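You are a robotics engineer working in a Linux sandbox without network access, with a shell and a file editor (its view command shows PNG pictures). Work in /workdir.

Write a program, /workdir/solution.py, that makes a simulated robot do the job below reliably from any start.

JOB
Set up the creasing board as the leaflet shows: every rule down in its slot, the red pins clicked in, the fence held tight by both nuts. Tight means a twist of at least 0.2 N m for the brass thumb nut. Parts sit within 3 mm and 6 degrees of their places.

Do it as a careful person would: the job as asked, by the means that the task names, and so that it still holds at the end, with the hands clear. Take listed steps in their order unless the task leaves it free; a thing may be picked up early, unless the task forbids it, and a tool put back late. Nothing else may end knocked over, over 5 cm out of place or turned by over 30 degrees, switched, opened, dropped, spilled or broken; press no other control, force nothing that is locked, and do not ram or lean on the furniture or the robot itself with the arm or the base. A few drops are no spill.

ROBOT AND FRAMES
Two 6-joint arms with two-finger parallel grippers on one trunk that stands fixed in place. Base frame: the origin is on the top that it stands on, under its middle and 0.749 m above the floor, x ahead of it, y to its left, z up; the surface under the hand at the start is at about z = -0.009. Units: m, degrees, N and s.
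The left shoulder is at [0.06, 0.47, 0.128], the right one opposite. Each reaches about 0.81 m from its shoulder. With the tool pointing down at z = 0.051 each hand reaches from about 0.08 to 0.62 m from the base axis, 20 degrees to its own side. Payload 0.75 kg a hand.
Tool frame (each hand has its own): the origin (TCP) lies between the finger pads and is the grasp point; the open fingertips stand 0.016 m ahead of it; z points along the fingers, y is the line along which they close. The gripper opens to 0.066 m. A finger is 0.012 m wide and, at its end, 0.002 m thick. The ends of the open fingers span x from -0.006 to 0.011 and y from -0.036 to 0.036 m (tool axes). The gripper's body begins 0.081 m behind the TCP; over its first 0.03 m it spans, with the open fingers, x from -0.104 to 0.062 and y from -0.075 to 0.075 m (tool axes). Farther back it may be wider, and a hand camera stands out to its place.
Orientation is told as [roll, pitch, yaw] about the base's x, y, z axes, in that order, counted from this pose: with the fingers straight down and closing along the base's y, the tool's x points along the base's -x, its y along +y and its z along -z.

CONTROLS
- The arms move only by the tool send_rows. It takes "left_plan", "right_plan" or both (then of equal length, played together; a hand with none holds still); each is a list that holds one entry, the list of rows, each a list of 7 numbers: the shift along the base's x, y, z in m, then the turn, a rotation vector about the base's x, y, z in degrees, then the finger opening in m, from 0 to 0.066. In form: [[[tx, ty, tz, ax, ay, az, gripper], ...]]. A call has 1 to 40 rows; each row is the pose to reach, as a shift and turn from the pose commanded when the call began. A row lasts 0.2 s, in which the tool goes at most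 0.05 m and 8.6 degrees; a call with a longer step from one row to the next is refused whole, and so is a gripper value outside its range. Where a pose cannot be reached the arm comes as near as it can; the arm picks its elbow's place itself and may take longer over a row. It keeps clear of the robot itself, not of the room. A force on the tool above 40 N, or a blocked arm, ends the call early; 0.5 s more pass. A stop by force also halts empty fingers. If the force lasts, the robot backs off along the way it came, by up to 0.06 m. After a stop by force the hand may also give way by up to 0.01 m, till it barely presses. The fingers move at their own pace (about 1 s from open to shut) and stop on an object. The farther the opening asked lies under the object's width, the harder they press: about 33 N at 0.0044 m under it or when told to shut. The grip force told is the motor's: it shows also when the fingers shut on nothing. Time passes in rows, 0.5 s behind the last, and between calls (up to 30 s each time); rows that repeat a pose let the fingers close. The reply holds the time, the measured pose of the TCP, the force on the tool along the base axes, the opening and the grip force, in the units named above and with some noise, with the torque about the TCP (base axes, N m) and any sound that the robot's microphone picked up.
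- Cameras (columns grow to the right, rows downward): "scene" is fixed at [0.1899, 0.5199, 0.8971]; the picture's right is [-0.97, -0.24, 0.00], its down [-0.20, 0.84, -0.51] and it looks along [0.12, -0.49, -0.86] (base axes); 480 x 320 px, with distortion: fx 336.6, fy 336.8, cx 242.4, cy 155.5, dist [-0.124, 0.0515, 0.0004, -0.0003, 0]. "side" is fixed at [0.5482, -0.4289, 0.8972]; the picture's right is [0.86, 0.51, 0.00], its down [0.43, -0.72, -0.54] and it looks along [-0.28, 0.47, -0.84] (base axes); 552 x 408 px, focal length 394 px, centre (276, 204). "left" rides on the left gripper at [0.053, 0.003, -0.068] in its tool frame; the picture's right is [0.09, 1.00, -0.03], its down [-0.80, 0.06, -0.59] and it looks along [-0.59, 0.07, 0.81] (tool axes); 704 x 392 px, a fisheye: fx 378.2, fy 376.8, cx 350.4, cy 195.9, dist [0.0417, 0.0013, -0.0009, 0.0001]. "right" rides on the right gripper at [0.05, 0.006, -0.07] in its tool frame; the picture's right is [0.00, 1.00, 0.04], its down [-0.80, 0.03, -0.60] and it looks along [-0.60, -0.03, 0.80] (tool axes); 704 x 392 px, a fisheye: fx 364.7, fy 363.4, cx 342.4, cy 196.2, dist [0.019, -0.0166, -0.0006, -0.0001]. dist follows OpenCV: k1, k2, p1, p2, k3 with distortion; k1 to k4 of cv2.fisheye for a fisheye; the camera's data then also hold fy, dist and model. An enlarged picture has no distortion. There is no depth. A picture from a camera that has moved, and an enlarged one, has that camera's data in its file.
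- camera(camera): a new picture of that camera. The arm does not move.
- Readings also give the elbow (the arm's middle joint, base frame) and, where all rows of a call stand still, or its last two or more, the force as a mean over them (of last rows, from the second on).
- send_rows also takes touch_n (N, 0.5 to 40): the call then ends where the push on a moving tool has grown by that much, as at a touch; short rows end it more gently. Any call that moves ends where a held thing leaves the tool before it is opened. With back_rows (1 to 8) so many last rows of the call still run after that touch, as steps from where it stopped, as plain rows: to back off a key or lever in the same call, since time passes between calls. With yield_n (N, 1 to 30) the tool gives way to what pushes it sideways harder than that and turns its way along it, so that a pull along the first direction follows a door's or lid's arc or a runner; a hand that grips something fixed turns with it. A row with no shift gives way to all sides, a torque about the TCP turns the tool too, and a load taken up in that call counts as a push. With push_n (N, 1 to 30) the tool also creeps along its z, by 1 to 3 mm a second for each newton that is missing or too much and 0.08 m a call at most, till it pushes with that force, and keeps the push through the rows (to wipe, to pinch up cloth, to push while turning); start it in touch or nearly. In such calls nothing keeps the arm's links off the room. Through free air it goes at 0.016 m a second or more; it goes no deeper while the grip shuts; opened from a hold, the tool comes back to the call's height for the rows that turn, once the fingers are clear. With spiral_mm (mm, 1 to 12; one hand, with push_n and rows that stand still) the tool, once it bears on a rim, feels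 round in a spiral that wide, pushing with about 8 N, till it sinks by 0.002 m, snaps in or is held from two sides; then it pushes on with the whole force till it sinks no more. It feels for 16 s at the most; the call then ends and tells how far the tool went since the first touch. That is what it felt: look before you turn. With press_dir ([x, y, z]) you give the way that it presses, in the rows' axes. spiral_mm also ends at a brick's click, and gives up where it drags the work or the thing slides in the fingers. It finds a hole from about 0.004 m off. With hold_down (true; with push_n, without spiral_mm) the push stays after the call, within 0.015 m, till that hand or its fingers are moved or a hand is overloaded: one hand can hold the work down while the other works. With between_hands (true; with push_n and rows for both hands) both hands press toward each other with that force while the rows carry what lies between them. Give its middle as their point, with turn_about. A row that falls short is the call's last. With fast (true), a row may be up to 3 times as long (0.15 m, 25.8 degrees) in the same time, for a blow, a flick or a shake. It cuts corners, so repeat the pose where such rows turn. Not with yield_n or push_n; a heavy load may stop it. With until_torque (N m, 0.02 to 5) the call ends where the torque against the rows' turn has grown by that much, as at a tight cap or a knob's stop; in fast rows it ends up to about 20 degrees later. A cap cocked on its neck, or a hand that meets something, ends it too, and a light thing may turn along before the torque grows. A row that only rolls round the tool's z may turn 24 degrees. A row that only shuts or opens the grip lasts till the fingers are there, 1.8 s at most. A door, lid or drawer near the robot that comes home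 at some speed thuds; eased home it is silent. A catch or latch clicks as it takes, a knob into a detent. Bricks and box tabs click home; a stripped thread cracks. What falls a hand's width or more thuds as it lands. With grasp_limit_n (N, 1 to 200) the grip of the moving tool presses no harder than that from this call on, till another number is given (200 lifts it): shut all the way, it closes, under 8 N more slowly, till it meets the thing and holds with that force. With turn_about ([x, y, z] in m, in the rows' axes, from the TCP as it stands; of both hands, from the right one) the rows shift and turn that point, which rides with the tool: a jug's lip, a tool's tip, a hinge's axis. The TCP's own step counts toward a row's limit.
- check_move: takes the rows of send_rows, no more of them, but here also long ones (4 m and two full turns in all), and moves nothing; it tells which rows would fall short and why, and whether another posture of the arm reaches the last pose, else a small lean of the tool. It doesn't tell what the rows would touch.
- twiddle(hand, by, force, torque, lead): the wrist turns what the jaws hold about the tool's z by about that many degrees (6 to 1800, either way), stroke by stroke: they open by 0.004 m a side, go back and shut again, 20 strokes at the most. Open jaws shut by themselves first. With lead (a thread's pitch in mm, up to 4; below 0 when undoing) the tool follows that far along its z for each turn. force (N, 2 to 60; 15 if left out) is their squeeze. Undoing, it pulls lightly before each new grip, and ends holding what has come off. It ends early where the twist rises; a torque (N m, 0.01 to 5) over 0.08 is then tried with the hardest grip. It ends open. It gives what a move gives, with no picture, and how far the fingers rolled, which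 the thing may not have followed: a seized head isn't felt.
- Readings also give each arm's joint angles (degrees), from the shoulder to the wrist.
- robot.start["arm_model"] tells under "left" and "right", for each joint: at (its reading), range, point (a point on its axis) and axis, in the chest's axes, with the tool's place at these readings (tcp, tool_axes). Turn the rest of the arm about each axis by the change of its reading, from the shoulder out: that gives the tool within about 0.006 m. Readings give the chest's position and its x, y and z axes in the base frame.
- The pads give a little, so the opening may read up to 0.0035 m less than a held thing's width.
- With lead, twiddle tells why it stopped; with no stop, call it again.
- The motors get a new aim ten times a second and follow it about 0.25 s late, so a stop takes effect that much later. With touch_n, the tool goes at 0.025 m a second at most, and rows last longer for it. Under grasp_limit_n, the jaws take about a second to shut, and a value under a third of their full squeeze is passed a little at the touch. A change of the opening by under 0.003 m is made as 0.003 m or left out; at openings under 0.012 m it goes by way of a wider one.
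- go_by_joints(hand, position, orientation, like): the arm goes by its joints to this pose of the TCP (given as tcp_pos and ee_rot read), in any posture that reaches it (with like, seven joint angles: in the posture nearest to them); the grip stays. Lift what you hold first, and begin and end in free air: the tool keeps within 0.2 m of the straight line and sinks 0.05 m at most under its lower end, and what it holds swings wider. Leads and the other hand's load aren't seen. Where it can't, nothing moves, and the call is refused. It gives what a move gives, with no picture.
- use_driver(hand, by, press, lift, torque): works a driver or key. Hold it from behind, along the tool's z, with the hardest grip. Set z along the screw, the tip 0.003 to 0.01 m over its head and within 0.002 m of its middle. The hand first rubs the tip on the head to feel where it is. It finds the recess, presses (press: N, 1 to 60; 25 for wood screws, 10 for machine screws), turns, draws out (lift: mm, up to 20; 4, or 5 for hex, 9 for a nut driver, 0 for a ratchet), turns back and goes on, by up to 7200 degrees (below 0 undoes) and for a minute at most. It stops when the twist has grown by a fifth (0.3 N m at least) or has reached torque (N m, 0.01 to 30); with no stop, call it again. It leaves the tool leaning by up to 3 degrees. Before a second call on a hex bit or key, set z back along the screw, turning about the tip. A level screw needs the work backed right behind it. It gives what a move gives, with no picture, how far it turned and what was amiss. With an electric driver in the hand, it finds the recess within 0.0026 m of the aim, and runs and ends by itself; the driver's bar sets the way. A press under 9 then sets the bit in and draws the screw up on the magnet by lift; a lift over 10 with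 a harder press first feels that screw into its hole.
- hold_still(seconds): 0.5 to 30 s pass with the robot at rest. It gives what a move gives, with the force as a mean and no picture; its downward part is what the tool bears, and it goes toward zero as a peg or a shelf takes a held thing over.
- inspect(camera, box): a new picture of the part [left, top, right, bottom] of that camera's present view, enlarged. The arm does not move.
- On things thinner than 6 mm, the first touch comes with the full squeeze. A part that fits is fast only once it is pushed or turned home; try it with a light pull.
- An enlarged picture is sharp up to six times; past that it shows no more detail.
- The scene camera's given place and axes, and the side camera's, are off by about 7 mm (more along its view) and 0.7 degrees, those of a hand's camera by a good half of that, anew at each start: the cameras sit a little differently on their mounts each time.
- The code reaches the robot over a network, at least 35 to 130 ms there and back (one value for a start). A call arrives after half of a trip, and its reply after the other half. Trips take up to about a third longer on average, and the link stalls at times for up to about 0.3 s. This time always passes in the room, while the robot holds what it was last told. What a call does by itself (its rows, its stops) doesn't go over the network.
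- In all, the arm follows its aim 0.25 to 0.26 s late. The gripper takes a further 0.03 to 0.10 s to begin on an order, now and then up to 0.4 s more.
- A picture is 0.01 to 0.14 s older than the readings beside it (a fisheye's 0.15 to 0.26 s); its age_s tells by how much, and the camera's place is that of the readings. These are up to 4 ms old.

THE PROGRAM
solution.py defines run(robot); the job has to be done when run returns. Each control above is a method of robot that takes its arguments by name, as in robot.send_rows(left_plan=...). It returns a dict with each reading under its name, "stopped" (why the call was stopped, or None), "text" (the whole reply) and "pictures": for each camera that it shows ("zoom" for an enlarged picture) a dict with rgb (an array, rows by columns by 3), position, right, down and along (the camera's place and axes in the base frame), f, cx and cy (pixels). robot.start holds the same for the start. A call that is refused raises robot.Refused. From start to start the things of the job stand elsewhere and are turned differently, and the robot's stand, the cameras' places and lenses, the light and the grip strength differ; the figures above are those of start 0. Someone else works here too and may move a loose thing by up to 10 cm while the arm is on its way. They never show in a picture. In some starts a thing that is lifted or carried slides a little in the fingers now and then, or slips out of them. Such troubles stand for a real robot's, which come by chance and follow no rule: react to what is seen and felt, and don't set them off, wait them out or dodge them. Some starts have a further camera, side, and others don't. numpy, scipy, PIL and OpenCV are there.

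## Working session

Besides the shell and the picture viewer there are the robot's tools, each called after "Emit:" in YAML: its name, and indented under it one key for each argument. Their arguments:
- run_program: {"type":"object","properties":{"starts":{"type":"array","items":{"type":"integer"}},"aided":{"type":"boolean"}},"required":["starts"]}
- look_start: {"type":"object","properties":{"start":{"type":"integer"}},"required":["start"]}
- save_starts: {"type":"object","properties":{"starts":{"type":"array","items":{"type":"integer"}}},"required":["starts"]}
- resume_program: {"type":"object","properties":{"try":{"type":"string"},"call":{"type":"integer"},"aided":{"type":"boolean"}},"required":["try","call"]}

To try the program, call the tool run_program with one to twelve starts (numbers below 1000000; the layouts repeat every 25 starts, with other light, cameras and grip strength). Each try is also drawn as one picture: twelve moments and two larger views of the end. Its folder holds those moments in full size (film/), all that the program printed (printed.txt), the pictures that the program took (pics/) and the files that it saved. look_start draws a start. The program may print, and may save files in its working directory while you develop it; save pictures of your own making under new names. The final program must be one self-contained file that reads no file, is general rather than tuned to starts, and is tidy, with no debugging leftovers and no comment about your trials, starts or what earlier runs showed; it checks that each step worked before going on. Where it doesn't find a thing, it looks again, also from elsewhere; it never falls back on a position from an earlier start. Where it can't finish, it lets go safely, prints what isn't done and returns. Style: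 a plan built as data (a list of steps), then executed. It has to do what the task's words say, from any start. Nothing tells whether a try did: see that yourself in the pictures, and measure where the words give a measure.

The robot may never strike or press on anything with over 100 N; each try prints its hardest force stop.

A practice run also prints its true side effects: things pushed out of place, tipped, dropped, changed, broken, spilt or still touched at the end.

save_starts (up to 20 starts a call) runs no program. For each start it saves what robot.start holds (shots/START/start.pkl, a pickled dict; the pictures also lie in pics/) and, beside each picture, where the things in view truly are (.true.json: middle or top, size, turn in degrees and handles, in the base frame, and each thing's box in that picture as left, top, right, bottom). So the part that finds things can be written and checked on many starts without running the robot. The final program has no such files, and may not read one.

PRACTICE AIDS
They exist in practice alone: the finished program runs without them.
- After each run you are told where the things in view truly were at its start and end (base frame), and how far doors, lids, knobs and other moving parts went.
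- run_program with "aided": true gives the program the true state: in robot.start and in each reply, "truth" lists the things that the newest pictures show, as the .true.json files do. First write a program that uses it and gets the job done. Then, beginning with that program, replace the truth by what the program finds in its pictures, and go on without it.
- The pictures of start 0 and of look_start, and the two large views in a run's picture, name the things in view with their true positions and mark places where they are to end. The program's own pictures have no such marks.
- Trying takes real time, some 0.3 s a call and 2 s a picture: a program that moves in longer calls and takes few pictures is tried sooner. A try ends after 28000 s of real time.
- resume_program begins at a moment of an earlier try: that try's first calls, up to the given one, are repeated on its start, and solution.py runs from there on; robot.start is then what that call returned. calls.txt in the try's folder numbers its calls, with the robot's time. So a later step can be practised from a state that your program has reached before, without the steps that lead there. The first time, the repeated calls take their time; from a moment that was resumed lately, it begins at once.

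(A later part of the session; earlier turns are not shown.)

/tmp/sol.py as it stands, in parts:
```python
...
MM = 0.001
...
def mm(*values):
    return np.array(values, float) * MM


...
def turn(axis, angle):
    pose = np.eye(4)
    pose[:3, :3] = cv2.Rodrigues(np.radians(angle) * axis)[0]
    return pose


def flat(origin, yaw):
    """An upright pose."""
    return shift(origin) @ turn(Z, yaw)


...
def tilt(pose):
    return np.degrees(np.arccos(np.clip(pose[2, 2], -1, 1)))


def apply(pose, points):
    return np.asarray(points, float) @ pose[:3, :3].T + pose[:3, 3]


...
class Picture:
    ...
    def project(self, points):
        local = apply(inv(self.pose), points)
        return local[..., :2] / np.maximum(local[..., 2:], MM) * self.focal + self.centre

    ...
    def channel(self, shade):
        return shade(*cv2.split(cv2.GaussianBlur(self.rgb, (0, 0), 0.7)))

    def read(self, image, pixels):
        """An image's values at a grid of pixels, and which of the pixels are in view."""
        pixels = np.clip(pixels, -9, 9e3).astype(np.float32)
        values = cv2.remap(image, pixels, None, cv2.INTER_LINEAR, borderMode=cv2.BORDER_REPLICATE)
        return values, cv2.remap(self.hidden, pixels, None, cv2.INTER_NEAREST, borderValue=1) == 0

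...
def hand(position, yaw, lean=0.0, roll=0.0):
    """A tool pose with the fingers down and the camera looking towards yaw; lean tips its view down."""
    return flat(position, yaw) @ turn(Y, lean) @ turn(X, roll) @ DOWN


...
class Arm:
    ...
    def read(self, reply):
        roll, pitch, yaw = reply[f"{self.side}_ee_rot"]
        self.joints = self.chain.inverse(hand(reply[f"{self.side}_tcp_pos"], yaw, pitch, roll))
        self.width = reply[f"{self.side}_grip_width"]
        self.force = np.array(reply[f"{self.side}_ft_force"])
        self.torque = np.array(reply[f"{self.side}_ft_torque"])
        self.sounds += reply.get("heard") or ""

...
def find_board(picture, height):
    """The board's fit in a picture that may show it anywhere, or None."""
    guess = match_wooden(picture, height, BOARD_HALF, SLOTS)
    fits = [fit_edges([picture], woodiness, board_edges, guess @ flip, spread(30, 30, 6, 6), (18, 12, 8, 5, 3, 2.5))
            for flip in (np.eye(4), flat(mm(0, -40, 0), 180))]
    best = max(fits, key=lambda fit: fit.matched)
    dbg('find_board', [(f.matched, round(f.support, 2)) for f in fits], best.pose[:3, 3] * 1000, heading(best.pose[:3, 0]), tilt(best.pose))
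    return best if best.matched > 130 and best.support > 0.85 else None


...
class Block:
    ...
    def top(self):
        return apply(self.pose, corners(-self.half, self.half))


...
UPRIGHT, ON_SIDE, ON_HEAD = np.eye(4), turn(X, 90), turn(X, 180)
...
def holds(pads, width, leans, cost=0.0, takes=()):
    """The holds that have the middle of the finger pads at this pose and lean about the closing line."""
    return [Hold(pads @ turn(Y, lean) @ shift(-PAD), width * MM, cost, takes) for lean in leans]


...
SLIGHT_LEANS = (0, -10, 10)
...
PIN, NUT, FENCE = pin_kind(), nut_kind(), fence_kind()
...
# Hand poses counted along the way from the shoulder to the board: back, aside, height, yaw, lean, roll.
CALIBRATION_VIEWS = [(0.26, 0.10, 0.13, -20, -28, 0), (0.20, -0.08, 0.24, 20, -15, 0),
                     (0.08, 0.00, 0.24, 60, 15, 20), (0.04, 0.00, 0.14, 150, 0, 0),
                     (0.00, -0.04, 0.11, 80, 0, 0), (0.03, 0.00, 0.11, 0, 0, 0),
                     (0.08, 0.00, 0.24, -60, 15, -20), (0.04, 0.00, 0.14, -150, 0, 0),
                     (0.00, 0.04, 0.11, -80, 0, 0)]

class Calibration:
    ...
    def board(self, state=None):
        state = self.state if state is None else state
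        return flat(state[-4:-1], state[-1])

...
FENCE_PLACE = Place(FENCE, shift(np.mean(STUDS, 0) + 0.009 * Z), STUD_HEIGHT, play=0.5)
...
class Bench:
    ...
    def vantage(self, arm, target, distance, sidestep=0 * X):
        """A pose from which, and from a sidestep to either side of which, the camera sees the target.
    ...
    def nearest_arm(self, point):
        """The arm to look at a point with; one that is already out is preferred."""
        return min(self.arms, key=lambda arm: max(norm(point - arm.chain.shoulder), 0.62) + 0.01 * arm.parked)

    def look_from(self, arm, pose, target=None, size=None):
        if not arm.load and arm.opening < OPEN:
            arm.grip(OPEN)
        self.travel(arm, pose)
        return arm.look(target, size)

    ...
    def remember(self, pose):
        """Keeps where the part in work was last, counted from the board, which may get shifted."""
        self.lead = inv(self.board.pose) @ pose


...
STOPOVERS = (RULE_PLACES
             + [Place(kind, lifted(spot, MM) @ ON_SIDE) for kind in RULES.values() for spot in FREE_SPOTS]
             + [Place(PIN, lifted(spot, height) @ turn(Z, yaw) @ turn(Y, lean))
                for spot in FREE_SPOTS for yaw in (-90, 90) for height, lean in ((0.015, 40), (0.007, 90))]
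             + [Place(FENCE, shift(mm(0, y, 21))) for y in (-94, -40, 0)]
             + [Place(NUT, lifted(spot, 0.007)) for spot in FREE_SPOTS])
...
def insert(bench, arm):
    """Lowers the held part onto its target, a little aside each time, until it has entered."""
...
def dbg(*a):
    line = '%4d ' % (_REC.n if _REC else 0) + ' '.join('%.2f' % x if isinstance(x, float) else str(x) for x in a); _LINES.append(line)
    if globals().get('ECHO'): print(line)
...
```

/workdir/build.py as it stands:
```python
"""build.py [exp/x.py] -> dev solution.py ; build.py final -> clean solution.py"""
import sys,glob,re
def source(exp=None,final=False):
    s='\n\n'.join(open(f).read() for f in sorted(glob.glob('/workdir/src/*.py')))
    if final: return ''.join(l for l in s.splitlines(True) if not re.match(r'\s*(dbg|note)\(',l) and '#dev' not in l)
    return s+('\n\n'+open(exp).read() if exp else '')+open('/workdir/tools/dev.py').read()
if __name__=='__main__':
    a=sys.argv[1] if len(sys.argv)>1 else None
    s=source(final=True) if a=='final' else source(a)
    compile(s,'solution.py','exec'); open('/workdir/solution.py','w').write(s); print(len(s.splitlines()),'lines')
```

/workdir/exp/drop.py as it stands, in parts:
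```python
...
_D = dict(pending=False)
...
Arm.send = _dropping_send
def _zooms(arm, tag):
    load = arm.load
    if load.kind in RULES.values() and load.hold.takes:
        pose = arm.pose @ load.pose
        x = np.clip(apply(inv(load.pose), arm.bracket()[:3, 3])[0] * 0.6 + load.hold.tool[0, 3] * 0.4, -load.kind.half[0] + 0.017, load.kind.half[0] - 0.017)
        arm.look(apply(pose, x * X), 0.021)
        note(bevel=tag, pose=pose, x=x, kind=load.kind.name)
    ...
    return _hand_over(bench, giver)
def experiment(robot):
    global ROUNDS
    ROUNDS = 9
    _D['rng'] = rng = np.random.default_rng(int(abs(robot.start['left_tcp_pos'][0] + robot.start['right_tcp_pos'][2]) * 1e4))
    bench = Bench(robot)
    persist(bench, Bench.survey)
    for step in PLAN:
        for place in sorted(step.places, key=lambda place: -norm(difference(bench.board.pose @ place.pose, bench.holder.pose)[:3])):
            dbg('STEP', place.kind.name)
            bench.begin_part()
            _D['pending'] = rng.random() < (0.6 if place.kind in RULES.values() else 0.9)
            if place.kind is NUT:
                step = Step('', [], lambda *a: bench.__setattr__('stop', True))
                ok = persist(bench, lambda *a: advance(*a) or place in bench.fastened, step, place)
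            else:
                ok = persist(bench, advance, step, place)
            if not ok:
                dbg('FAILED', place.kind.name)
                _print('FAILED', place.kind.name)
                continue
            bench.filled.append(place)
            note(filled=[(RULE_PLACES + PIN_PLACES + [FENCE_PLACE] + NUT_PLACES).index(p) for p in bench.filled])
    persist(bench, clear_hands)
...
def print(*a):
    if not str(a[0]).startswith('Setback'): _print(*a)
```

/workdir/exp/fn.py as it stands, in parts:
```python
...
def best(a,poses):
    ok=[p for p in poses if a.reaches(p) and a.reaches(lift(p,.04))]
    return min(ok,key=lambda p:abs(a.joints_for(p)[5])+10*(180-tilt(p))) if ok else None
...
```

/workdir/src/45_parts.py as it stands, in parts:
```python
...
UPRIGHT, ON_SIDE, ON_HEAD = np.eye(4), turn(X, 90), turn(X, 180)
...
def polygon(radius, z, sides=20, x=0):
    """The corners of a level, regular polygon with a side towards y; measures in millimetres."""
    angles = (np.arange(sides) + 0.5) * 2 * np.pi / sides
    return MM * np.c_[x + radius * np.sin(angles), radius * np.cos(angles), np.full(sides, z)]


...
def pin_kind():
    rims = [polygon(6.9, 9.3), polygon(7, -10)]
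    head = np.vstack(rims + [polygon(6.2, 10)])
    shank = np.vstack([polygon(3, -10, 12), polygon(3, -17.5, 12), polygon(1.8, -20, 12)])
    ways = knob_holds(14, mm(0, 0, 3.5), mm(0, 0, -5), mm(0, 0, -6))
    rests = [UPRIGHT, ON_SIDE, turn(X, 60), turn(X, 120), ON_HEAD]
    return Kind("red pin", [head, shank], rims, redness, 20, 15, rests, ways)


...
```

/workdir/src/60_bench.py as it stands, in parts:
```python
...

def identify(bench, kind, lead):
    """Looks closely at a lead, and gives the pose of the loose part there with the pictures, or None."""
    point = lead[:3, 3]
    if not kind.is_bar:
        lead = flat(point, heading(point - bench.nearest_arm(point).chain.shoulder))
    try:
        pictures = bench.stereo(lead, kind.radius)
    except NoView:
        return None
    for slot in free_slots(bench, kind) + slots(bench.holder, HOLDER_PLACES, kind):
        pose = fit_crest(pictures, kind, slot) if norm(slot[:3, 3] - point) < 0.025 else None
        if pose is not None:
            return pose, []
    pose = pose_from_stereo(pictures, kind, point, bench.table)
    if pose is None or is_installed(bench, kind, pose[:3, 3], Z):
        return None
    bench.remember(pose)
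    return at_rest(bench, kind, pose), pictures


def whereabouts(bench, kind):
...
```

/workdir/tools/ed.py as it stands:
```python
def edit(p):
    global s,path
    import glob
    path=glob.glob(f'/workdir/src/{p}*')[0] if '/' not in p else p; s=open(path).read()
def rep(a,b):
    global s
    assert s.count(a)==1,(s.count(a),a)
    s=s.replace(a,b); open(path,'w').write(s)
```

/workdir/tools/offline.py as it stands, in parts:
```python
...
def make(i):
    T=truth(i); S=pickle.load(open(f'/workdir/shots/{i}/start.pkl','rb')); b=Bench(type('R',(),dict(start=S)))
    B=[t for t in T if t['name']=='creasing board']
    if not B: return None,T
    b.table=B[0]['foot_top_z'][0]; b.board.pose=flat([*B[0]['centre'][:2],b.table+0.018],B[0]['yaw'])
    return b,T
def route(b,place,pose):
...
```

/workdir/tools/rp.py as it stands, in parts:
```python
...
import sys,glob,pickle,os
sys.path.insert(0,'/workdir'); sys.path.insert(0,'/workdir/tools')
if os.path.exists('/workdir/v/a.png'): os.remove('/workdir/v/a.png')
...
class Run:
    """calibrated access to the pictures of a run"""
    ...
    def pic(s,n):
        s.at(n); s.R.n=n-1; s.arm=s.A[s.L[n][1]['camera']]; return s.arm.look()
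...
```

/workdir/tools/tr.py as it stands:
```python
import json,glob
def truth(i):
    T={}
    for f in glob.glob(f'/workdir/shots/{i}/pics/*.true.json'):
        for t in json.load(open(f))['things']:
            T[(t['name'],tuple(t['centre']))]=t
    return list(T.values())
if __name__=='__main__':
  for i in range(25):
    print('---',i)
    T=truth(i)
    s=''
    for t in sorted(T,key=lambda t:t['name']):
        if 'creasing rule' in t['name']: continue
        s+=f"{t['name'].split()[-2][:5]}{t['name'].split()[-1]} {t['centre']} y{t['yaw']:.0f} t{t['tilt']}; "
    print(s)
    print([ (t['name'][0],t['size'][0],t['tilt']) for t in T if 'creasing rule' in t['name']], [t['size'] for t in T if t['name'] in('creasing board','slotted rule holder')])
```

```bash
cd /workdir/tools && cat > /tmp/e3.py <<'E'
import sys; sys.path.insert(0,'/workdir/tools')
from ed import *
edit('50')
rep("""CALIBRATION_VIEWS = [(0.26, 0.10, 0.13, -20, -28, 0), (0.20, -0.08, 0.24, 20, -15, 0),
                     (0.08, 0.00, 0.24, 60, 15, 20), (0.04, 0.00, 0.14, 150, 0, 0),
                     (0.00, -0.04, 0.11, 80, 0, 0), (0.03, 0.00, 0.11, 0, 0, 0),
                     (0.08, 0.00, 0.24, -60, 15, -20), (0.04, 0.00, 0.14, -150, 0, 0),
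                     (0.00, 0.04, 0.11, -80, 0, 0)]""","""CALIBRATION_VIEWS = [(0.05, 0.00, 0.21, 0, 0, 0), (0.26, 0.10, 0.13, -20, -28, 0),
                     (0.20, -0.08, 0.24, 20, -15, 0), (0.08, 0.00, 0.24, 60, 15, 20),
                     (0.04, 0.00, 0.14, 150, 0, 0), (0.00, -0.04, 0.11, 80, 0, 0),
                     (0.03, 0.00, 0.11, 0, 0, 0), (0.08, 0.00, 0.24, -60, 15, -20),
                     (0.04, 0.00, 0.14, -150, 0, 0), (0.00, 0.04, 0.11, -80, 0, 0)]""")
edit('40')
rep("best.matched > 130 and best.support > 0.85","best.matched > 100 and best.support > 0.85")
edit('45')
rep("turn(X, 60), turn(X, 120), ON_HEAD]","turn(X, 60), turn(X, 120)]")
open('/workdir/src/45_parts.py','a').write('''

def is_countersunk(picture, hole):
    """Whether a ring of another shade lies round the bore at this point, as it does on the fence's top."""
    rings = np.array([hole + polygon(radius, 0, 60) for radius in (3.8, 5.5, 7.2)])
    inner, middle, outer = picture.read(cv2.blur(picture.channel(any_colour), (5, 5)), picture.project(rings))[0]
    dbg('countersink', np.median(norm(inner - middle, axis=1)), np.median(norm(middle - outer, axis=1)))
    return np.median(norm(inner - middle, axis=1)) > 2 * np.median(norm(middle - outer, axis=1)) + 3
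''')
E
python3 /tmp/e3.py; cat > _g.py <<'E'
import rp
from rp import *
rp.ECHO=False
rng=np.random.default_rng(0)
def m(picture,hole,k=0):
    rings = np.array([hole + polygon(radius+k, 0, 60) for radius in (3.8, 5.5, 7.2)])
    inner, middle, outer = picture.read(cv2.blur(picture.channel(any_colour), (5, 5)), picture.project(rings))[0]
    return '%4.1f/%3.1f'%(np.median(norm(inner - middle, axis=1)), np.median(norm(middle - outer, axis=1)))
for d in sorted(glob.glob(f'/workdir/runs/041_*')):
    R=Run(d)
    for x in R.N:
        if 'hole' in x:
            p=R.pic(x['n']); h=x['hole']; print(d[-3:],m(p,h),'|',*[m(p,h+MM*e) for e in (X,-X,Y,-Y)],'| null',m(p,h,1.05),*[m(p,h+MM*e,1.05) for e in (X,-X,Y,-Y)])
E
python3 _g.py
```

```text
210 34.6/1.6 | 11.0/1.9 38.5/1.5 31.4/1.5 40.9/1.5 | null  1.5/1.2  3.2/1.7  2.0/1.2  1.7/1.8  2.7/1.2
210 47.4/1.1 | 10.7/1.6 50.0/1.0 37.7/1.2 47.1/1.2 | null  1.1/0.8  2.4/0.9  1.5/1.0  2.2/0.6  1.7/0.9
223 30.1/1.7 | 19.3/1.9 33.8/1.7 28.5/1.8 25.2/1.8 | null  1.8/1.5  3.3/1.8  2.7/1.7  2.1/1.7  3.1/1.7
223 37.1/0.8 | 27.6/0.9 32.5/1.3 32.0/1.0 19.5/1.1 | null  1.3/1.1  1.3/1.0  1.9/1.0  1.5/1.2  1.4/0.9
300 35.7/1.5 | 28.9/1.4 38.3/2.0 46.1/1.2 15.3/1.7 | null  1.5/1.9  2.2/1.5  2.3/1.3  2.5/2.0  2.9/1.6
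300 37.6/1.6 | 29.3/1.8 34.2/1.7 42.8/1.7 33.4/1.6 | null  1.8/1.5  3.2/1.3  3.6/1.6  1.9/1.8  2.6/1.4
301 35.9/1.4 |  6.8/2.4 35.3/1.6 26.4/2.1 46.6/1.6 | null  2.4/1.6  2.8/1.9  2.5/1.8  2.6/1.8  2.5/1.5
301 35.8/1.5 | 17.1/1.6 43.7/1.8 18.4/2.1 32.7/1.8 | null  2.4/1.8  2.4/1.7  2.8/1.7  3.1/2.0  2.7/1.9
302 54.8/1.8 | 26.5/2.2 57.8/1.9 62.8/2.1 52.7/2.4 | null  2.1/1.9  2.6/2.3  3.4/1.6  4.2/1.8  2.6/2.2
302 56.8/1.7 | 31.5/2.3 66.4/1.7 68.1/2.0 46.4/1.9 | null  2.6/1.7  3.2/1.4  2.1/1.7  2.8/1.6  3.2/1.7
303 39.6/1.7 | 46.6/1.7 18.9/1.5 48.0/1.3 35.4/2.2 | null  1.7/1.4  1.9/1.3  2.6/1.2  2.5/1.2  3.9/1.6
303 43.5/1.7 | 53.0/1.6 21.2/2.0 51.6/1.4 19.1/1.5 | null  1.3/1.6  2.5/1.5  2.6/1.6  2.3/1.6  2.1/1.9
304 40.0/1.0 | 35.9/1.1 29.9/1.6 39.1/1.0 13.7/1.7 | null  2.0/1.0  1.2/1.3  2.3/0.9  2.2/1.0  2.2/1.0
304 42.4/0.9 | 27.0/1.1 38.5/1.1 48.0/1.0 29.9/1.6 | null  1.7/1.0  1.8/0.8  1.5/1.0  1.1/0.9  2.4/1.0
305 47.1/1.1 | 11.8/1.0 38.4/1.6  6.0/1.7 60.6/1.1 | null  1.8/1.2  2.0/1.3  1.8/1.1  2.2/1.0  1.0/1.1
305 45.3/1.8 | 35.6/2.0 18.3/2.2 42.4/2.1 42.1/1.9 | null  2.7/2.2  2.8/1.9  3.5/1.6  3.2/1.8  2.5/2.0
306 51.2/1.6 | 32.5/1.4 44.2/1.5 26.7/1.7 38.3/1.7 | null  1.6/1.4  2.0/1.8  2.5/1.5  2.3/1.4  2.8/1.6
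306 54.2/2.0 | 21.2/2.2 52.4/2.0 19.5/2.1 26.7/2.0 | null  1.7/2.1  2.7/1.7  2.6/2.0  2.7/2.2  3.2/1.7
307 33.9/2.2 | 12.7/2.6 30.4/2.2 29.4/2.9 37.6/2.4 | null  2.7/2.0  3.6/2.1  2.6/2.1  3.3/2.1  3.3/1.8
307 42.1/2.1 | 25.2/2.0 14.4/2.1 33.2/1.8 41.6/1.6 | null  2.1/1.7  2.9/1.9  2.5/1.5  2.6/2.2  3.1/1.7
308 37.5/1.6 | 55.1/1.2 18.5/1.9 50.8/1.5 33.4/1.6 | null  1.2/1.6  2.0/1.9  2.0/1.3  1.9/1.3  2.0/1.5
308 32.3/1.1 | 12.3/1.2 35.7/1.1 18.7/1.3 24.9/1.2 | null  1.1/1.2  2.0/1.1  1.6/1.4  1.9/1.1  1.4/1.0
309 45.5/4.0 | 36.3/3.8 16.1/4.3 30.3/3.5 20.0/4.0 | null  3.4/3.5  3.7/3.2  5.2/3.6  3.8/4.2  5.5/3.0
309 54.9/1.2 | 21.8/1.5 28.3/1.3 15.6/1.2 13.8/1.7 | null  3.0/1.1  2.8/1.2  2.4/1.2  3.0/1.5  3.7/0.9
```

```bash
cd /workdir/tools && cat > /tmp/e4.py <<'E'
import sys; sys.path.insert(0,'/workdir/tools')
from ed import *
edit('45')
rep("(3.8, 5.5, 7.2)","(3.9, 5.5, 7.1)")
rep("> 2 * np.median(norm(middle - outer, axis=1)) + 3","> 1.5 * np.median(norm(middle - outer, axis=1)) + 5")
rep("""    rests = [UPRIGHT, ON_SIDE, turn(X, 60)""","""    end_to_end = [way for roll in (-90, 90) for way in holds(turn(Y, 90) @ hand(mm(5, 0, 0), roll), 30, SLIGHT_LEANS, 20)]
    rests = [UPRIGHT, ON_SIDE, turn(X, 60)""")
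rep("redness, 20, 15, rests, ways)","redness, 20, 15, rests, ways + end_to_end)")
edit('60')
rep('''def identify(bench, kind, lead):''','''def shows_underside(bench, pose):
    """Looks into the nearer hole of the fence: only on its top is it countersunk."""
    arm = bench.nearest_arm(pose[:3, 3])
    hole = min(apply(pose, [mm(-60, 0, 9), mm(60, 0, 9)]), key=lambda hole: norm(hole - arm.chain.shoulder))
    return not is_countersunk(bench.look_from(arm, bench.vantage(arm, hole, 0.09), hole, 0.02), hole)


def identify(bench, kind, lead):''')
rep('''    bench.remember(pose)
    return at_rest''','''    bench.remember(pose)
    if kind is FENCE and tilt(pose) < 45 and shows_underside(bench, pose):
        pose = pose @ ON_HEAD
    return at_rest''')
E
python3 /tmp/e4.py; cat > _g.py <<'E'
from offline import *
for i in range(25):
    b,T=make(i)
    if b is None: continue
    t=[t for t in T if 'fence' in t['name']][0]; out=[]
    for P in [flat(t['centre'],t['yaw'])]+[b.board.pose@p.pose for p in [FENCE_PLACE]+[s for s in STOPOVERS if s.kind is FENCE]]:
        arm = b.nearest_arm(P[:3, 3]); hole = min(apply(P, [mm(-60, 0, 9), mm(60, 0, 9)]), key=lambda hole: norm(hole - arm.chain.shoulder))
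        try: out.append(round(180-tilt(b.vantage(arm,hole,0.09))))
        except NoView: out.append('NO')
    print(i,out,route(b,FENCE_PLACE,b.board.pose@FENCE_PLACE.pose@ON_HEAD),route(b,FENCE_PLACE,flat(t['centre'],t['yaw'])@ON_HEAD),end=' | ')
E
python3 _g.py; (python3 offline.py 0 1 3 4 5 6 7 8 9 10 11 12 > /tmp/o1 & python3 offline.py 13 14 15 16 17 18 19 20 21 22 23 24 > /tmp/o2; wait; cat /tmp/o1 /tmp/o2)
```

```text
0 [0, 8, 0, 0, 0] r87hh r78hh | 1 [0, 0, 0, 0, 0] l72hh r97hh | 3 [0, 8, 0, 0, 0] r61hh r61hh | 4 [0, 0, 0, 0, 0] l61hh r91hh>l1 | 5 [0, 0, 0, 0, 0] r62hh r67hh | 6 [8, 0, 0, 0, 0] l63hh r109hh>l2 | 7 [0, 0, 0, 0, 0] l61hh r106hh>l1 | 8 [0, 0, 0, 0, 0] l61hh l64hh | 9 [8, 0, 0, 0, 0] l61hh r98hh | 10 [0, 8, 0, 0, 0] l85hh r107hh | 11 [0, 0, 0, 0, 0] l61hh r100hh>l1 | 12 [0, 0, 0, 0, 0] l61hh r96hh | 13 [8, 0, 0, 0, 0] l60hh l69hh | 15 [0, 8, 0, 0, 0] l94hh r101hh | 16 [0, 0, 0, 0, 0] l61hh r100hh>l1 | 17 [8, 0, 0, 0, 0] l60hh l65hh | 18 [0, 0, 0, 0, 0] l61hh r95hh>l1 | 19 [0, 0, 0, 0, 0] l61hh r61hh | 20 [0, 0, 0, 0, 0] l60hh r85hh>l0 | 21 [0, 8, 0, 0, 0] l82hh r119hh>l19 | 22 [0, 0, 0, 0, 0] l61hh r101hh>l1 | 23 [0, 0, 0, 0, 0] l61hh l62hh | 24 [0, 0, 0, 0, 0] l67hh r105hh>l5 | 0 l17 l1 | l51 l1 | l33>r8 l25 l1 l1 | r30h r30h | r25 | r1[r0:300] r41>l17[l-15:90] | 4
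1 l1 l1 | l3 l1 | l28 l2 l1 l1 | r30h r30h | r37>l8 | r22[r-22:90] r25>l0[l0:285] | 4
3 l2 l2 | l0 l1 | l0 l1 l0 l1 | r30h r30h | r1 | r0[r0:210] r0[r0:300] | 3
4 l1 l1 | l1 l1 | l0 l1 l1 l1 | r30h r30h | r31>l1 | l3[l0:300] l9[l0:300] | 3
5 l6 l1 | l25>r0 l1 | l26>r0 l1 l3 l1 | r54>l30h r21 | r9 | r0[r0:285] r0[r0:300] | 4
6 l1 l1 | l1 l1 | l1 l10 l1 l1 | r30h r30h | l32 | l27[l-15:90] r24>l0[l0:300] | 4
7 l1 l1 | l2 l1 | l1 l2 l10 l1 | r30h r31h | r53>l1 | r34>l10[l0:300] r24>l0[l0:300] | 4
8 l1 l1 | l2 l1 | l2 l1 l4 l1 | r30h r30h | l4 | l20[l0:300] r31>l0[l0:300] | 3
9 l1 l1 | l2 l1 | l2 l2 l9 l1 | r30h r30h | l32 | r23[l0:300] r24>l0[l0:285] | 4
10 l1 l1 | l11 l1 | l39 l2 l7 l1 | r30h r30h | r59>l22 | r30[r-30:90] r34>l0[l0:300] | 4
11 l1 l1 | l1 l1 | l1 l5 l1 l1 | r30h r30h | r44>l1 | r36>l12[l0:300] r24>l0[l0:300] | 4
12 l1 l1 | l2 l1 | l1 l9 l7 l1 | r30h r30h | l44 | r22[l0:300] r24>l0[l0:300] | 3
13 l1 l1 | l2 l1 | l2 l2 l8 l1 | r30h r35h | l9 | r0[r0:210] r24>l0[l0:300] | 4
14 no board
15 l1 l1 | l8 l1 | l37 l2 l1 l1 | r30h r30h | r67 | r26[r-22:75] l25[l0:300] | 4
16 l1 l1 | l1 l1 | l1 l1 l1 l1 | r30h r30h | r48>l1 | l16[l0:300] r58>l0[l0:300] | 4
17 l1 l1 | l1 l1 | l2 l1 l1 l1 | r30h r30h | l5 | l7[l0:300] r41>l0[l0:300] | 3
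18 l1 l1 | l2 l1 | l2 l1 l2 l1 | r30h r30h | r39>l1 | r22[l0:300] r24>l0[l0:300] | 3
19 l2 l1 | l1 l2 | l1 l1 l9 l7 | r30h l53 | r1 | r12[l0:300] r0[l0:300] | 2
20 l0 l0 | l1 l1 | l1 l9 l1 l1 | r30h r30h | r25>l0 | r22[l0:300] r24>l0[l0:300] | 4
21 l1 l1 | l2 l1 | l29 l8 l3 l1 | r30h r30h | r66>l19 | l36[l-30:90] r31>l7[l0:300] | 4
22 l1 l1 | l1 l1 | l1 l1 l1 l1 | r30h r73>r30h | r46>l1 | r31>l7[l0:300] r24>l0[l0:300] | 6
23 l1 l1 | l1 l1 | l1 l1 l1 l8 | r30h r30h | l2 | l13[l0:300] l4[l0:300] | 3
24 l1 l1 | l1 l1 | l1 l21 l1 l1 | r30h r30h | r53>l5 | l23[l-22:90] r28>l4[l0:300] | 4
```

```bash
cd /workdir && python3 - <<'E'
s=open('exp/drop.py').read()
i=s.index('def _zooms'); j=s.index('def experiment')
s=s[:i]+'''_sunk = is_countersunk
def is_countersunk(picture, hole):
    return _sunk(picture, hole) and not _D.pop('flip', False)
'''+s[j:]
s=s.replace("            if place.kind is NUT:\n","            if place.kind is FENCE and rng.random() < 0.5: _D['pending'], _D['flip'] = False, True\n            if place.kind is NUT:\n")
open('exp/drop.py','w').write(s)
E
python3 build.py exp/drop.py; cat tools/fin.py
```

```text
2127 lines
"""fin.py run: last known tilts of the parts, and all tilts at rest"""
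from rp import *
for d in sorted(glob.glob(f'/workdir/runs/{sys.argv[1]}_*')):
    L=log(d); last={}; rest={}
    for l in L:
        T=l[2].get('truth') or []
        for nm in set(t['name'] for t in T):
            v=[t.get('tilt') for t in T if t['name']==nm]
            if len(v)>=len(last.get(nm,[])): last[nm]=v
            rest.setdefault(nm,set()).update(int(round(t['tilt'],-1)) for t in T if t['name']==nm and t['centre'][2]<0.035 and 'tilt' in t)
    K=[k for k in sorted(last) if any(w in k for w in('creasing rule','side pin','thumb nut','fence'))]
    print(d[-3:],' '.join(f'{k[:3]}{last[k]}' for k in K if max(last[k])>3),'| rests',' '.join(f'{k[:3]}{sorted(rest[k]-{0})}' for k in K if 'rule' not in k)); log.cache_clear()
```

Emit:
run_program:
  starts: [203,204,205,207,211,213,215,221]
  aided: true

```text
start 203: the program ran to its end; ended at 1841 s after 1256 calls; force stops 0; side effects: none; picture: runs/042_start203/film.png
truly, at the start (base frame, m): creasing board middle [0.224, 0.033, 0.021], turned -176.0 degrees; long creasing rule middle [0.348, 0.299, 0.017], turned 83.0 degrees; long creasing rule middle [0.314, 0.303, 0.017], turned 83.0 degrees; medium creasing rule middle [0.284, 0.337, 0.017], turned 83.0 degrees; medium creasing rule middle [0.243, 0.282, 0.017], turned 83.0 degrees; short creasing rule middle [0.273, 0.248, 0.017], turned -96.0 degrees; short creasing rule middle [0.254, 0.371, 0.017], turned 83.0 degrees; short creasing rule middle [0.218, 0.355, 0.017], turned 83.0 degrees; short creasing rule middle [0.208, 0.276, 0.017], turned 83.0 degrees; blue fence bar middle [0.231, -0.134, 0.007], turned -176.0 degrees; red side pin middle [0.278, -0.19, 0.005], turned -18.0 degrees; brass thumb nut middle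 [0.005, -0.165, 0.005], turned -7.0 degrees; red side pin middle [0.387, -0.163, 0.005], turned 133.0 degrees; brass thumb nut middle [0.116, -0.18, 0.005], turned 167.0 degrees; slotted rule holder middle [0.28, 0.307, 0.006], turned -97.0 degrees; creasing board leaflet middle [0.537, 0.048, 0.131], turned -93.0 degrees
truly, at the end (base frame, m): creasing board middle [0.224, 0.033, 0.021], turned -176.0 degrees; long creasing rule middle [0.218, 0.102, 0.016], turned -176.0 degrees; long creasing rule middle [0.226, 0.002, 0.016], turned -176.0 degrees; medium creasing rule middle [0.147, 0.047, 0.016], turned -86.0 degrees; medium creasing rule middle [0.297, 0.058, 0.016], turned -86.0 degrees; short creasing rule middle [0.291, 0.133, 0.016], turned -85.0 degrees; short creasing rule middle [0.303, -0.016, 0.016], turned 95.0 degrees; short creasing rule middle [0.153, -0.028, 0.016], turned 94.0 degrees; short creasing rule middle [0.142, 0.121, 0.016], turned 94.0 degrees; blue fence bar middle [0.232, -0.07, 0.025], turned -176.0 degrees; red side pin middle [0.334, 0.101, 0.021], turned 117.0 degrees; brass thumb nut middle [0.172, -0.074, 0.047], turned -100.0 degrees; red side pin middle [0.34, 0.021, 0.022], turned -9.0 degrees; brass thumb nut middle [0.291, -0.065, 0.047], turned -70.0 degrees; pink layer cake middle [0.282, -0.429, 0.021], turned 89.0 degrees; green coconut cake middle [0.218, -0.427, 0.023], turned 89.0 degrees

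start 204: the program ran to its end; ended at 2098 s after 1534 calls; force stops 0; side effects: none; picture: runs/042_start204/film.png
truly, at the start (base frame, m): creasing board middle [0.283, 0.135, 0.016], turned 1.0 degrees; long creasing rule middle [0.446, 0.426, 0.013], turned 103.0 degrees; long creasing rule middle [0.413, 0.419, 0.013], turned 103.0 degrees; medium creasing rule middle [0.373, 0.44, 0.013], turned 103.0 degrees; medium creasing rule middle [0.353, 0.374, 0.013], turned 103.0 degrees; short creasing rule middle [0.393, 0.352, 0.013], turned 103.0 degrees; short creasing rule middle [0.333, 0.461, 0.013], turned 103.0 degrees; short creasing rule middle [0.304, 0.434, 0.013], turned 103.0 degrees; short creasing rule middle [0.323, 0.356, 0.013], turned 103.0 degrees; blue fence bar middle [0.283, -0.224, 0.003], turned -12.0 degrees; red side pin middle [0.289, -0.156, 0.001], turned -113.0 degrees; brass thumb nut middle [0.151, -0.058, 0.001], turned 53.0 degrees; red side pin middle [0.429, -0.086, 0.001], turned 51.0 degrees; brass thumb nut middle [0.207, -0.095, 0.001], turned -87.0 degrees; yellow cherry cake middle [0.426, -0.457, 0.018], turned 92.0 degrees; brown cocoa cake middle [0.361, -0.463, 0.018], turned 92.0 degrees
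truly, at the end (base frame, m): creasing board middle [0.283, 0.135, 0.016], turned 1.0 degrees; long creasing rule middle [0.283, 0.165, 0.012], turned -179.0 degrees; long creasing rule middle [0.283, 0.065, 0.012], turned 1.0 degrees; medium creasing rule middle [0.358, 0.115, 0.012], turned -89.0 degrees; medium creasing rule middle [0.208, 0.114, 0.012], turned -89.0 degrees; short creasing rule middle [0.357, 0.19, 0.012], turned -89.0 degrees; short creasing rule middle [0.359, 0.042, 0.012], turned -89.0 degrees; short creasing rule middle [0.208, 0.04, 0.012], turned -90.0 degrees; short creasing rule middle [0.207, 0.189, 0.012], turned 91.0 degrees; blue fence bar middle [0.282, 0.237, 0.021], turned 1.0 degrees; red side pin middle [0.168, 0.074, 0.017], turned -154.0 degrees; brass thumb nut middle [0.222, 0.236, 0.043], turned 106.0 degrees; red side pin middle [0.168, 0.154, 0.017], turned -43.0 degrees; brass thumb nut middle [0.342, 0.237, 0.043], turned 106.0 degrees; green coconut cake middle [0.238, -0.402, 0.018], turned 89.0 degrees; pink layer cake middle [0.304, -0.4, 0.017], turned 89.0 degrees

start 205: the program ran to its end; ended at 2475 s after 1658 calls; force stops 0; side effects: none; picture: runs/042_start205/film.png
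truly, at the start (base frame, m): creasing board middle [0.305, -0.014, 0.017], turned 156.0 degrees; long creasing rule middle [0.489, 0.298, 0.013], turned 62.0 degrees; long creasing rule middle [0.459, 0.314, 0.013], turned 62.0 degrees; medium creasing rule middle [0.444, 0.357, 0.013], turned 62.0 degrees; medium creasing rule middle [0.385, 0.32, 0.013], turned 62.0 degrees; short creasing rule middle [0.401, 0.278, 0.013], turned -119.0 degrees; short creasing rule middle [0.428, 0.399, 0.013], turned 62.0 degrees; short creasing rule middle [0.389, 0.398, 0.013], turned 62.0 degrees; short creasing rule middle [0.351, 0.327, 0.013], turned 62.0 degrees; blue fence bar middle [0.604, -0.267, 0.003], turned -24.0 degrees; red side pin middle [0.28, -0.307, 0.001], turned -88.0 degrees; brass thumb nut middle [0.105, -0.206, 0.001], turned 128.0 degrees; red side pin middle [0.38, -0.259, 0.017], turned 75.0 degrees; brass thumb nut middle [0.222, -0.236, 0.001], turned -164.0 degrees; pin holder middle [0.355, -0.263, 0.003], turned -80.0 degrees; slotted rule holder middle [0.429, 0.331, 0.002], turned -118.0 degrees
truly, at the end (base frame, m): creasing board middle [0.305, -0.014, 0.017], turned 156.0 degrees; long creasing rule middle [0.271, -0.005, 0.021], turned -13.0 degrees; long creasing rule middle [0.292, -0.041, 0.012], turned 156.0 degrees; medium creasing rule middle [0.244, 0.035, 0.012], turned -114.0 degrees; medium creasing rule middle [0.381, -0.025, 0.012], turned -114.0 degrees; short creasing rule middle [0.274, 0.102, 0.012], turned -114.0 degrees; short creasing rule middle [0.412, 0.042, 0.012], turned 66.0 degrees; short creasing rule middle [0.214, -0.032, 0.012], turned 66.0 degrees; short creasing rule middle [0.352, -0.093,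 0.012], turned 66.0 degrees; blue fence bar middle [0.263, -0.107, 0.021], turned 156.0 degrees; red side pin middle [0.434, -0.005, 0.017], turned 156.0 degrees; brass thumb nut middle [0.318, -0.131, 0.043], turned -69.0 degrees; red side pin middle [0.402, -0.079, 0.017], turned 117.0 degrees; brass thumb nut middle [0.209, -0.083, 0.043], turned 21.0 degrees; pink layer cake middle [0.303, -0.445, 0.017], turned 110.0 degrees; green coconut cake middle [0.254, -0.48, 0.019], turned 84.0 degrees

start 207: the program ran to its end; ended at 2645 s after 1901 calls; force stops 0; side effects: none; picture: runs/042_start207/film.png
truly, at the start (base frame, m): creasing board middle [0.348, 0.114, 0.016], turned -86.0 degrees; long creasing rule middle [0.362, 0.398, 0.012], turned 87.0 degrees; long creasing rule middle [0.328, 0.4, 0.012], turned 87.0 degrees; medium creasing rule middle [0.296, 0.432, 0.012], turned 87.0 degrees; medium creasing rule middle [0.259, 0.374, 0.012], turned 87.0 degrees; short creasing rule middle [0.291, 0.342, 0.012], turned 87.0 degrees; short creasing rule middle [0.264, 0.464, 0.012], turned 87.0 degrees; short creasing rule middle [0.229, 0.446, 0.012], turned 87.0 degrees; short creasing rule middle [0.224, 0.366, 0.012], turned 87.0 degrees; blue fence bar middle [0.321, -0.097, 0.003], turned 16.0 degrees; red side pin middle [0.395, -0.259, 0.001], turned -97.0 degrees; brass thumb nut middle [0.217, -0.191, 0.001], turned -39.0 degrees; red side pin middle [0.492, -0.119, 0.001], turned -98.0 degrees; brass thumb nut middle [0.286, -0.156, 0.001], turned 11.0 degrees; slotted rule holder middle [0.294, 0.402, 0.002], turned -93.0 degrees; pin holder middle [0.411, -0.177, 0.003], turned -74.0 degrees
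truly, at the end (base frame, m): creasing board middle [0.348, 0.114, 0.016], turned -86.0 degrees; long creasing rule middle [0.278, 0.108, 0.011], turned 94.0 degrees; long creasing rule middle [0.377, 0.117, 0.011], turned -86.0 degrees; medium creasing rule middle [0.322, 0.187, 0.011], turned 4.0 degrees; medium creasing rule middle [0.333, 0.038, 0.011], turned -175.0 degrees; short creasing rule middle [0.396, 0.194, 0.011], turned -176.0 degrees; short creasing rule middle [0.248, 0.182, 0.011], turned -176.0 degrees; short creasing rule middle [0.259, 0.032, 0.011], turned -176.0 degrees; short creasing rule middle [0.407, 0.044, 0.011], turned -176.0 degrees; blue fence bar middle [0.45, 0.122, 0.021], turned -85.0 degrees; red side pin middle [0.279, 0.224, 0.017], turned -132.0 degrees; brass thumb nut middle [0.445, 0.182, 0.043], turned 169.0 degrees; red side pin middle [0.359, 0.231, 0.017], turned -56.0 degrees; brass thumb nut middle [0.454, 0.062, 0.043], turned 109.0 degrees; green coconut cake middle [0.301, -0.382, 0.018], turned 95.0 degrees; green coconut cake middle [0.306, -0.449, 0.018], turned 95.0 degrees

start 211: the program ran to its end; ended at 2248 s after 1633 calls; force stops 0; side effects: none; picture: runs/042_start211/film.png
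truly, at the start (base frame, m): creasing board middle [0.335, 0.093, 0.013], turned -88.0 degrees; long creasing rule middle [0.428, 0.369, 0.01], turned 92.0 degrees; long creasing rule middle [0.394, 0.368, 0.01], turned 92.0 degrees; medium creasing rule middle [0.359, 0.396, 0.01], turned 92.0 degrees; medium creasing rule middle [0.328, 0.335, 0.01], turned 92.0 degrees; short creasing rule middle [0.363, 0.306, 0.01], turned 92.0 degrees; short creasing rule middle [0.324, 0.425, 0.01], turned 92.0 degrees; short creasing rule middle [0.291, 0.404, 0.01], turned 92.0 degrees; short creasing rule middle [0.294, 0.324, 0.01], turned 92.0 degrees; blue fence bar middle [0.298, -0.094, 0.0], turned -179.0 degrees; red side pin middle [0.384, -0.15, -0.002], turned 166.0 degrees; brass thumb nut middle [0.274, -0.214, -0.002], turned 27.0 degrees; red side pin middle [0.486, -0.232, -0.002], turned 16.0 degrees; brass thumb nut middle [0.15, -0.204, -0.002], turned -132.0 degrees; slotted rule holder middle [0.36, 0.366, -0.001], turned -88.0 degrees; pin holder middle [0.401, -0.228, 0.0], turned -132.0 degrees
truly, at the end (base frame, m): creasing board middle [0.334, 0.095, 0.013], turned -88.0 degrees; long creasing rule middle [0.364, 0.096, 0.009], turned -88.0 degrees; long creasing rule middle [0.264, 0.091, 0.009], turned 92.0 degrees; medium creasing rule middle [0.311, 0.169, 0.009], turned -178.0 degrees; medium creasing rule middle [0.317, 0.019, 0.009], turned 2.0 degrees; short creasing rule middle [0.385, 0.172, 0.009], turned -178.0 degrees; short creasing rule middle [0.391, 0.022, 0.009], turned 2.0 degrees; short creasing rule middle [0.243, 0.016, 0.009], turned -178.0 degrees; short creasing rule middle [0.237, 0.166, 0.009], turned -178.0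 degrees; blue fence bar middle [0.436, 0.098, 0.018], turned 92.0 degrees; red side pin middle [0.269, 0.207, 0.014], turned 47.0 degrees; brass thumb nut middle [0.433, 0.159, 0.04], turned 107.0 degrees; red side pin middle [0.349, 0.21, 0.014], turned 179.0 degrees; brass thumb nut middle [0.438, 0.039, 0.04], turned -132.0 degrees; pink layer cake middle [0.285, -0.39, 0.014], turned 88.0 degrees; pink layer cake middle [0.284, -0.453, 0.014], turned 88.0 degrees

start 213: the program ran to its end; ended at 4518 s after 2541 calls; force stops 0; side effects: none; picture: runs/042_start213/film.png
truly, at the start (base frame, m): creasing board middle [0.259, 0.125, 0.014], turned 99.0 degrees; long creasing rule middle [0.388, 0.46, 0.011], turned 105.0 degrees; long creasing rule middle [0.355, 0.451, 0.011], turned 105.0 degrees; medium creasing rule middle [0.314, 0.471, 0.011], turned 105.0 degrees; medium creasing rule middle [0.297, 0.404, 0.011], turned 105.0 degrees; short creasing rule middle [0.338, 0.384, 0.011], turned 105.0 degrees; short creasing rule middle [0.274, 0.491, 0.011], turned 105.0 degrees; short creasing rule middle [0.246, 0.463, 0.011], turned 105.0 degrees; short creasing rule middle [0.267, 0.385, 0.011], turned 105.0 degrees; blue fence bar middle [0.331, -0.048, 0.001], turned 15.0 degrees; red side pin middle [0.434, -0.127, -0.001], turned 19.0 degrees; brass thumb nut middle [0.294, -0.129, -0.001], turned -151.0 degrees; red side pin middle [0.458, -0.041, -0.001], turned 111.0 degrees; brass thumb nut middle [0.226, -0.262, -0.001], turned -27.0 degrees; slotted rule holder middle [0.322, 0.442, 0.0], turned -75.0 degrees; pin holder middle [0.455, -0.193, 0.001], turned -30.0 degrees
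truly, at the end (base frame, m): creasing board middle [0.259, 0.125, 0.014], turned 99.0 degrees; long creasing rule middle [0.328, 0.135, 0.01], turned 99.0 degrees; long creasing rule middle [0.23, 0.12, 0.01], turned -81.0 degrees; medium creasing rule middle [0.267, 0.202, 0.01], turned -171.0 degrees; medium creasing rule middle [0.291, 0.054, 0.01], turned 9.0 degrees; short creasing rule middle [0.363, 0.293, 0.009], turned 25.0 degrees; short creasing rule middle [0.364, 0.065, 0.01], turned -171.0 degrees; short creasing rule middle [0.217, 0.042, 0.01], turned -171.0 degrees; short creasing rule middle [0.194, 0.191, 0.01], turned -171.0 degrees; blue fence bar middle [0.158, 0.11, 0.019], turned 99.0 degrees; red side pin middle [0.257, 0.008, 0.015], turned -142.0 degrees; brass thumb nut middle [0.168, 0.05, 0.041], turned -126.0 degrees; red side pin middle [0.336, 0.02, 0.015], turned 129.0 degrees; brass thumb nut middle [0.149, 0.168, 0.041], turned -36.0 degrees; green coconut cake middle [0.27, -0.427, 0.016], turned 95.0 degrees; green coconut cake middle [0.249, -0.357, 0.016], turned 102.0 degrees
FAILED short rule

start 215: the program ran to its end; ended at 2286 s after 1576 calls; force stops 0; side effects: none; picture: runs/042_start215/film.png
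truly, at the start (base frame, m): creasing board middle [0.377, 0.056, 0.013], turned -97.0 degrees; long creasing rule middle [0.466, 0.347, 0.009], turned 78.0 degrees; long creasing rule middle [0.432, 0.354, 0.009], turned 78.0 degrees; medium creasing rule middle [0.405, 0.39, 0.009], turned 78.0 degrees; medium creasing rule middle [0.36, 0.338, 0.009], turned 78.0 degrees; short creasing rule middle [0.387, 0.302, 0.009], turned 78.0 degrees; short creasing rule middle [0.378, 0.426, 0.009], turned 78.0 degrees; short creasing rule middle [0.34, 0.413, 0.009], turned 78.0 degrees; short creasing rule middle [0.324, 0.335, 0.009], turned 78.0 degrees; blue fence bar middle [0.167, -0.242, 0.0], turned -123.0 degrees; red side pin middle [0.336, -0.107, -0.002], turned 108.0 degrees; brass thumb nut middle [0.302, -0.157, -0.002], turned 113.0 degrees; red side pin middle [0.484, -0.138, -0.002], turned -146.0 degrees; brass thumb nut middle [0.227, -0.128, -0.002], turned -76.0 degrees; pin holder middle [0.414, -0.241, 0.0], turned -67.0 degrees; slotted rule holder middle [0.399, 0.361, -0.001], turned -102.0 degrees
truly, at the end (base frame, m): creasing board middle [0.377, 0.056, 0.013], turned -97.0 degrees; long creasing rule middle [0.407, 0.053, 0.008], turned 83.0 degrees; long creasing rule middle [0.308, 0.066, 0.008], turned 83.0 degrees; medium creasing rule middle [0.367, 0.133, 0.008], turned 173.0 degrees; medium creasing rule middle [0.347, -0.015, 0.008], turned -7.0 degrees; short creasing rule middle [0.44, 0.124, 0.008], turned 173.0 degrees; short creasing rule middle [0.294, 0.143, 0.008], turned 173.0 degrees; short creasing rule middle [0.274, -0.006, 0.008], turned 173.0 degrees; short creasing rule middle [0.421, -0.025, 0.008],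 turned 173.0 degrees; blue fence bar middle [0.479, 0.042, 0.018], turned 83.0 degrees; red side pin middle [0.333, 0.178, 0.014], turned 143.0 degrees; brass thumb nut middle [0.486, 0.103, 0.039], turned 158.0 degrees; red side pin middle [0.412, 0.168, 0.014], turned 76.0 degrees; brass thumb nut middle [0.471, -0.016, 0.04], turned -52.0 degrees; pink layer cake middle [0.271, -0.453, 0.014], turned 101.0 degrees; green coconut cake middle [0.208, -0.419, 0.015], turned 91.0 degrees

start 221: the program ran to its end; ended at 3027 s after 2342 calls; force stops 0; side effects: none; picture: runs/042_start221/film.png
truly, at the start (base frame, m): creasing board middle [0.379, 0.076, 0.018], turned -94.0 degrees; long creasing rule middle [0.308, 0.335, 0.014], turned 85.0 degrees; long creasing rule middle [0.274, 0.338, 0.014], turned 85.0 degrees; medium creasing rule middle [0.243, 0.371, 0.014], turned 85.0 degrees; medium creasing rule middle [0.204, 0.314, 0.014], turned 85.0 degrees; short creasing rule middle [0.235, 0.282, 0.014], turned 85.0 degrees; short creasing rule middle [0.212, 0.404, 0.014], turned 85.0 degrees; short creasing rule middle [0.176, 0.387, 0.014], turned 85.0 degrees; short creasing rule middle [0.169, 0.307, 0.014], turned 85.0 degrees; blue fence bar middle [0.366, -0.109, 0.004], turned -12.0 degrees; red side pin middle [0.326, -0.156, 0.002], turned 150.0 degrees; brass thumb nut middle [0.145, -0.092, 0.002], turned -171.0 degrees; red side pin middle [0.413, -0.16, 0.002], turned 43.0 degrees; brass thumb nut middle [0.15, -0.285, 0.002], turned 0.0 degrees; slotted rule holder middle [0.24, 0.341, 0.003], turned -95.0 degrees; pin holder middle [0.38, -0.225, 0.004], turned -94.0 degrees
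truly, at the end (base frame, m): creasing board middle [0.379, 0.076, 0.018], turned -94.0 degrees; long creasing rule middle [0.309, 0.08, 0.013], turned 86.0 degrees; long creasing rule middle [0.408, 0.074, 0.013], turned 86.0 degrees; medium creasing rule middle [0.131, -0.024, -0.004], turned 157.0 degrees; medium creasing rule middle [0.363, 0.152, 0.013], turned 176.0 degrees; short creasing rule middle [0.428, -0.003, 0.013], turned 177.0 degrees; short creasing rule middle [0.28, 0.007, 0.013], turned 176.0 degrees; short creasing rule middle [0.29, 0.157, 0.013], turned -3.0 degrees; short creasing rule middle [0.437, 0.147, 0.013], turned -3.0 degrees; blue fence bar middle [0.481, 0.069, 0.022], turned 86.0 degrees; red side pin middle [0.326, 0.194, 0.018], turned -137.0 degrees; brass thumb nut middle [0.476, 0.01, 0.044], turned -79.0 degrees; red side pin middle [0.406, 0.189, 0.018], turned -78.0 degrees; brass thumb nut middle [0.484, 0.129, 0.044], turned 41.0 degrees; pink layer cake middle [0.29, -0.412, 0.018], turned 86.0 degrees; green coconut cake middle [0.226, -0.408, 0.02], turned 86.0 degrees
```

```bash
cd /workdir; cd tools; python3 fin.py 042; cd ..; for s in 205 221; do grep -v "creep\|track" runs/042_start$s/dbg.txt | grep "STEP\|DROP\|crest\|height\|TROUBLE\|BEVEL\|INSERT" | head -$([ $s = 205 ] && echo 16 || echo 62) | tail -22| cut -c1-110; echo; done
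```

```text
203 blu[180] | rests blu[180] bra[180] red[10, 90, 130]
204 bra[0, 180] | rests blu[] bra[150] red[90]
205 lon[91, 3] | rests blu[] bra[180] red[10, 90]
207  | rests blu[10] bra[80, 90] red[90]
211  | rests blu[10] bra[] red[10, 90]
213 sho[90, 0, 0, 0] | rests blu[] bra[180] red[90]
215  | rests blu[] bra[] red[90]
221 med[90, 0] | rests blu[90, 180] bra[] red[80, 90]
  74 crest long rule 31.055323 0.70 [ 1.8 -1.5 -1.5]
  74 STEP long rule
  80 crest long rule 29.036846 0.50 [ 1.4  -1.5  -2.25]
  80 height long rule inf
  82 crest long rule 30.179104 -4.00 [-1.    9.75  6.  ]
  95 DROP long rule [363.21 127.94  76.25]
  97 TROUBLE dropped
 109 height long rule inf
 125 BEVEL 0.90696126 2.1826684
 128 BEVEL 0.8396314 1.9826945
 165 INSERT long rule 0 2.44
 175 crest long rule 22.473324 0.30 [-0.2  -2.25 -0.75]
 175 height long rule 0.00
 175 STEP long rule
 184 crest long rule 30.395742 0.30 [ 1.8  -2.25 -1.5 ]
 184 height long rule inf

 460 DROP medium rule [251.11 294.38  79.72]
 462 TROUBLE dropped
 474 height medium rule inf
 499 INSERT medium rule 0 8.90
 515 INSERT medium rule 1 7.95
 536 INSERT medium rule 2 3.19
 546 height medium rule inf
 567 BEVEL 1.8033111 1.4301093
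 570 BEVEL 0.969149 0.7930037
 603 INSERT medium rule 0 10.54
 619 INSERT medium rule 1 10.16
 636 INSERT medium rule 2 9.84
 653 INSERT medium rule 3 10.63
 670 INSERT medium rule 4 10.70
 687 INSERT medium rule 5 10.40
 704 INSERT medium rule 6 10.34
 720 INSERT medium rule 7 10.87
 736 INSERT medium rule 8 10.93
 753 INSERT medium rule 9 10.71
 769 INSERT medium rule 10 10.82
 785 INSERT medium rule 11 10.71
 810 TROUBLE the medium rule does not go into its place
```

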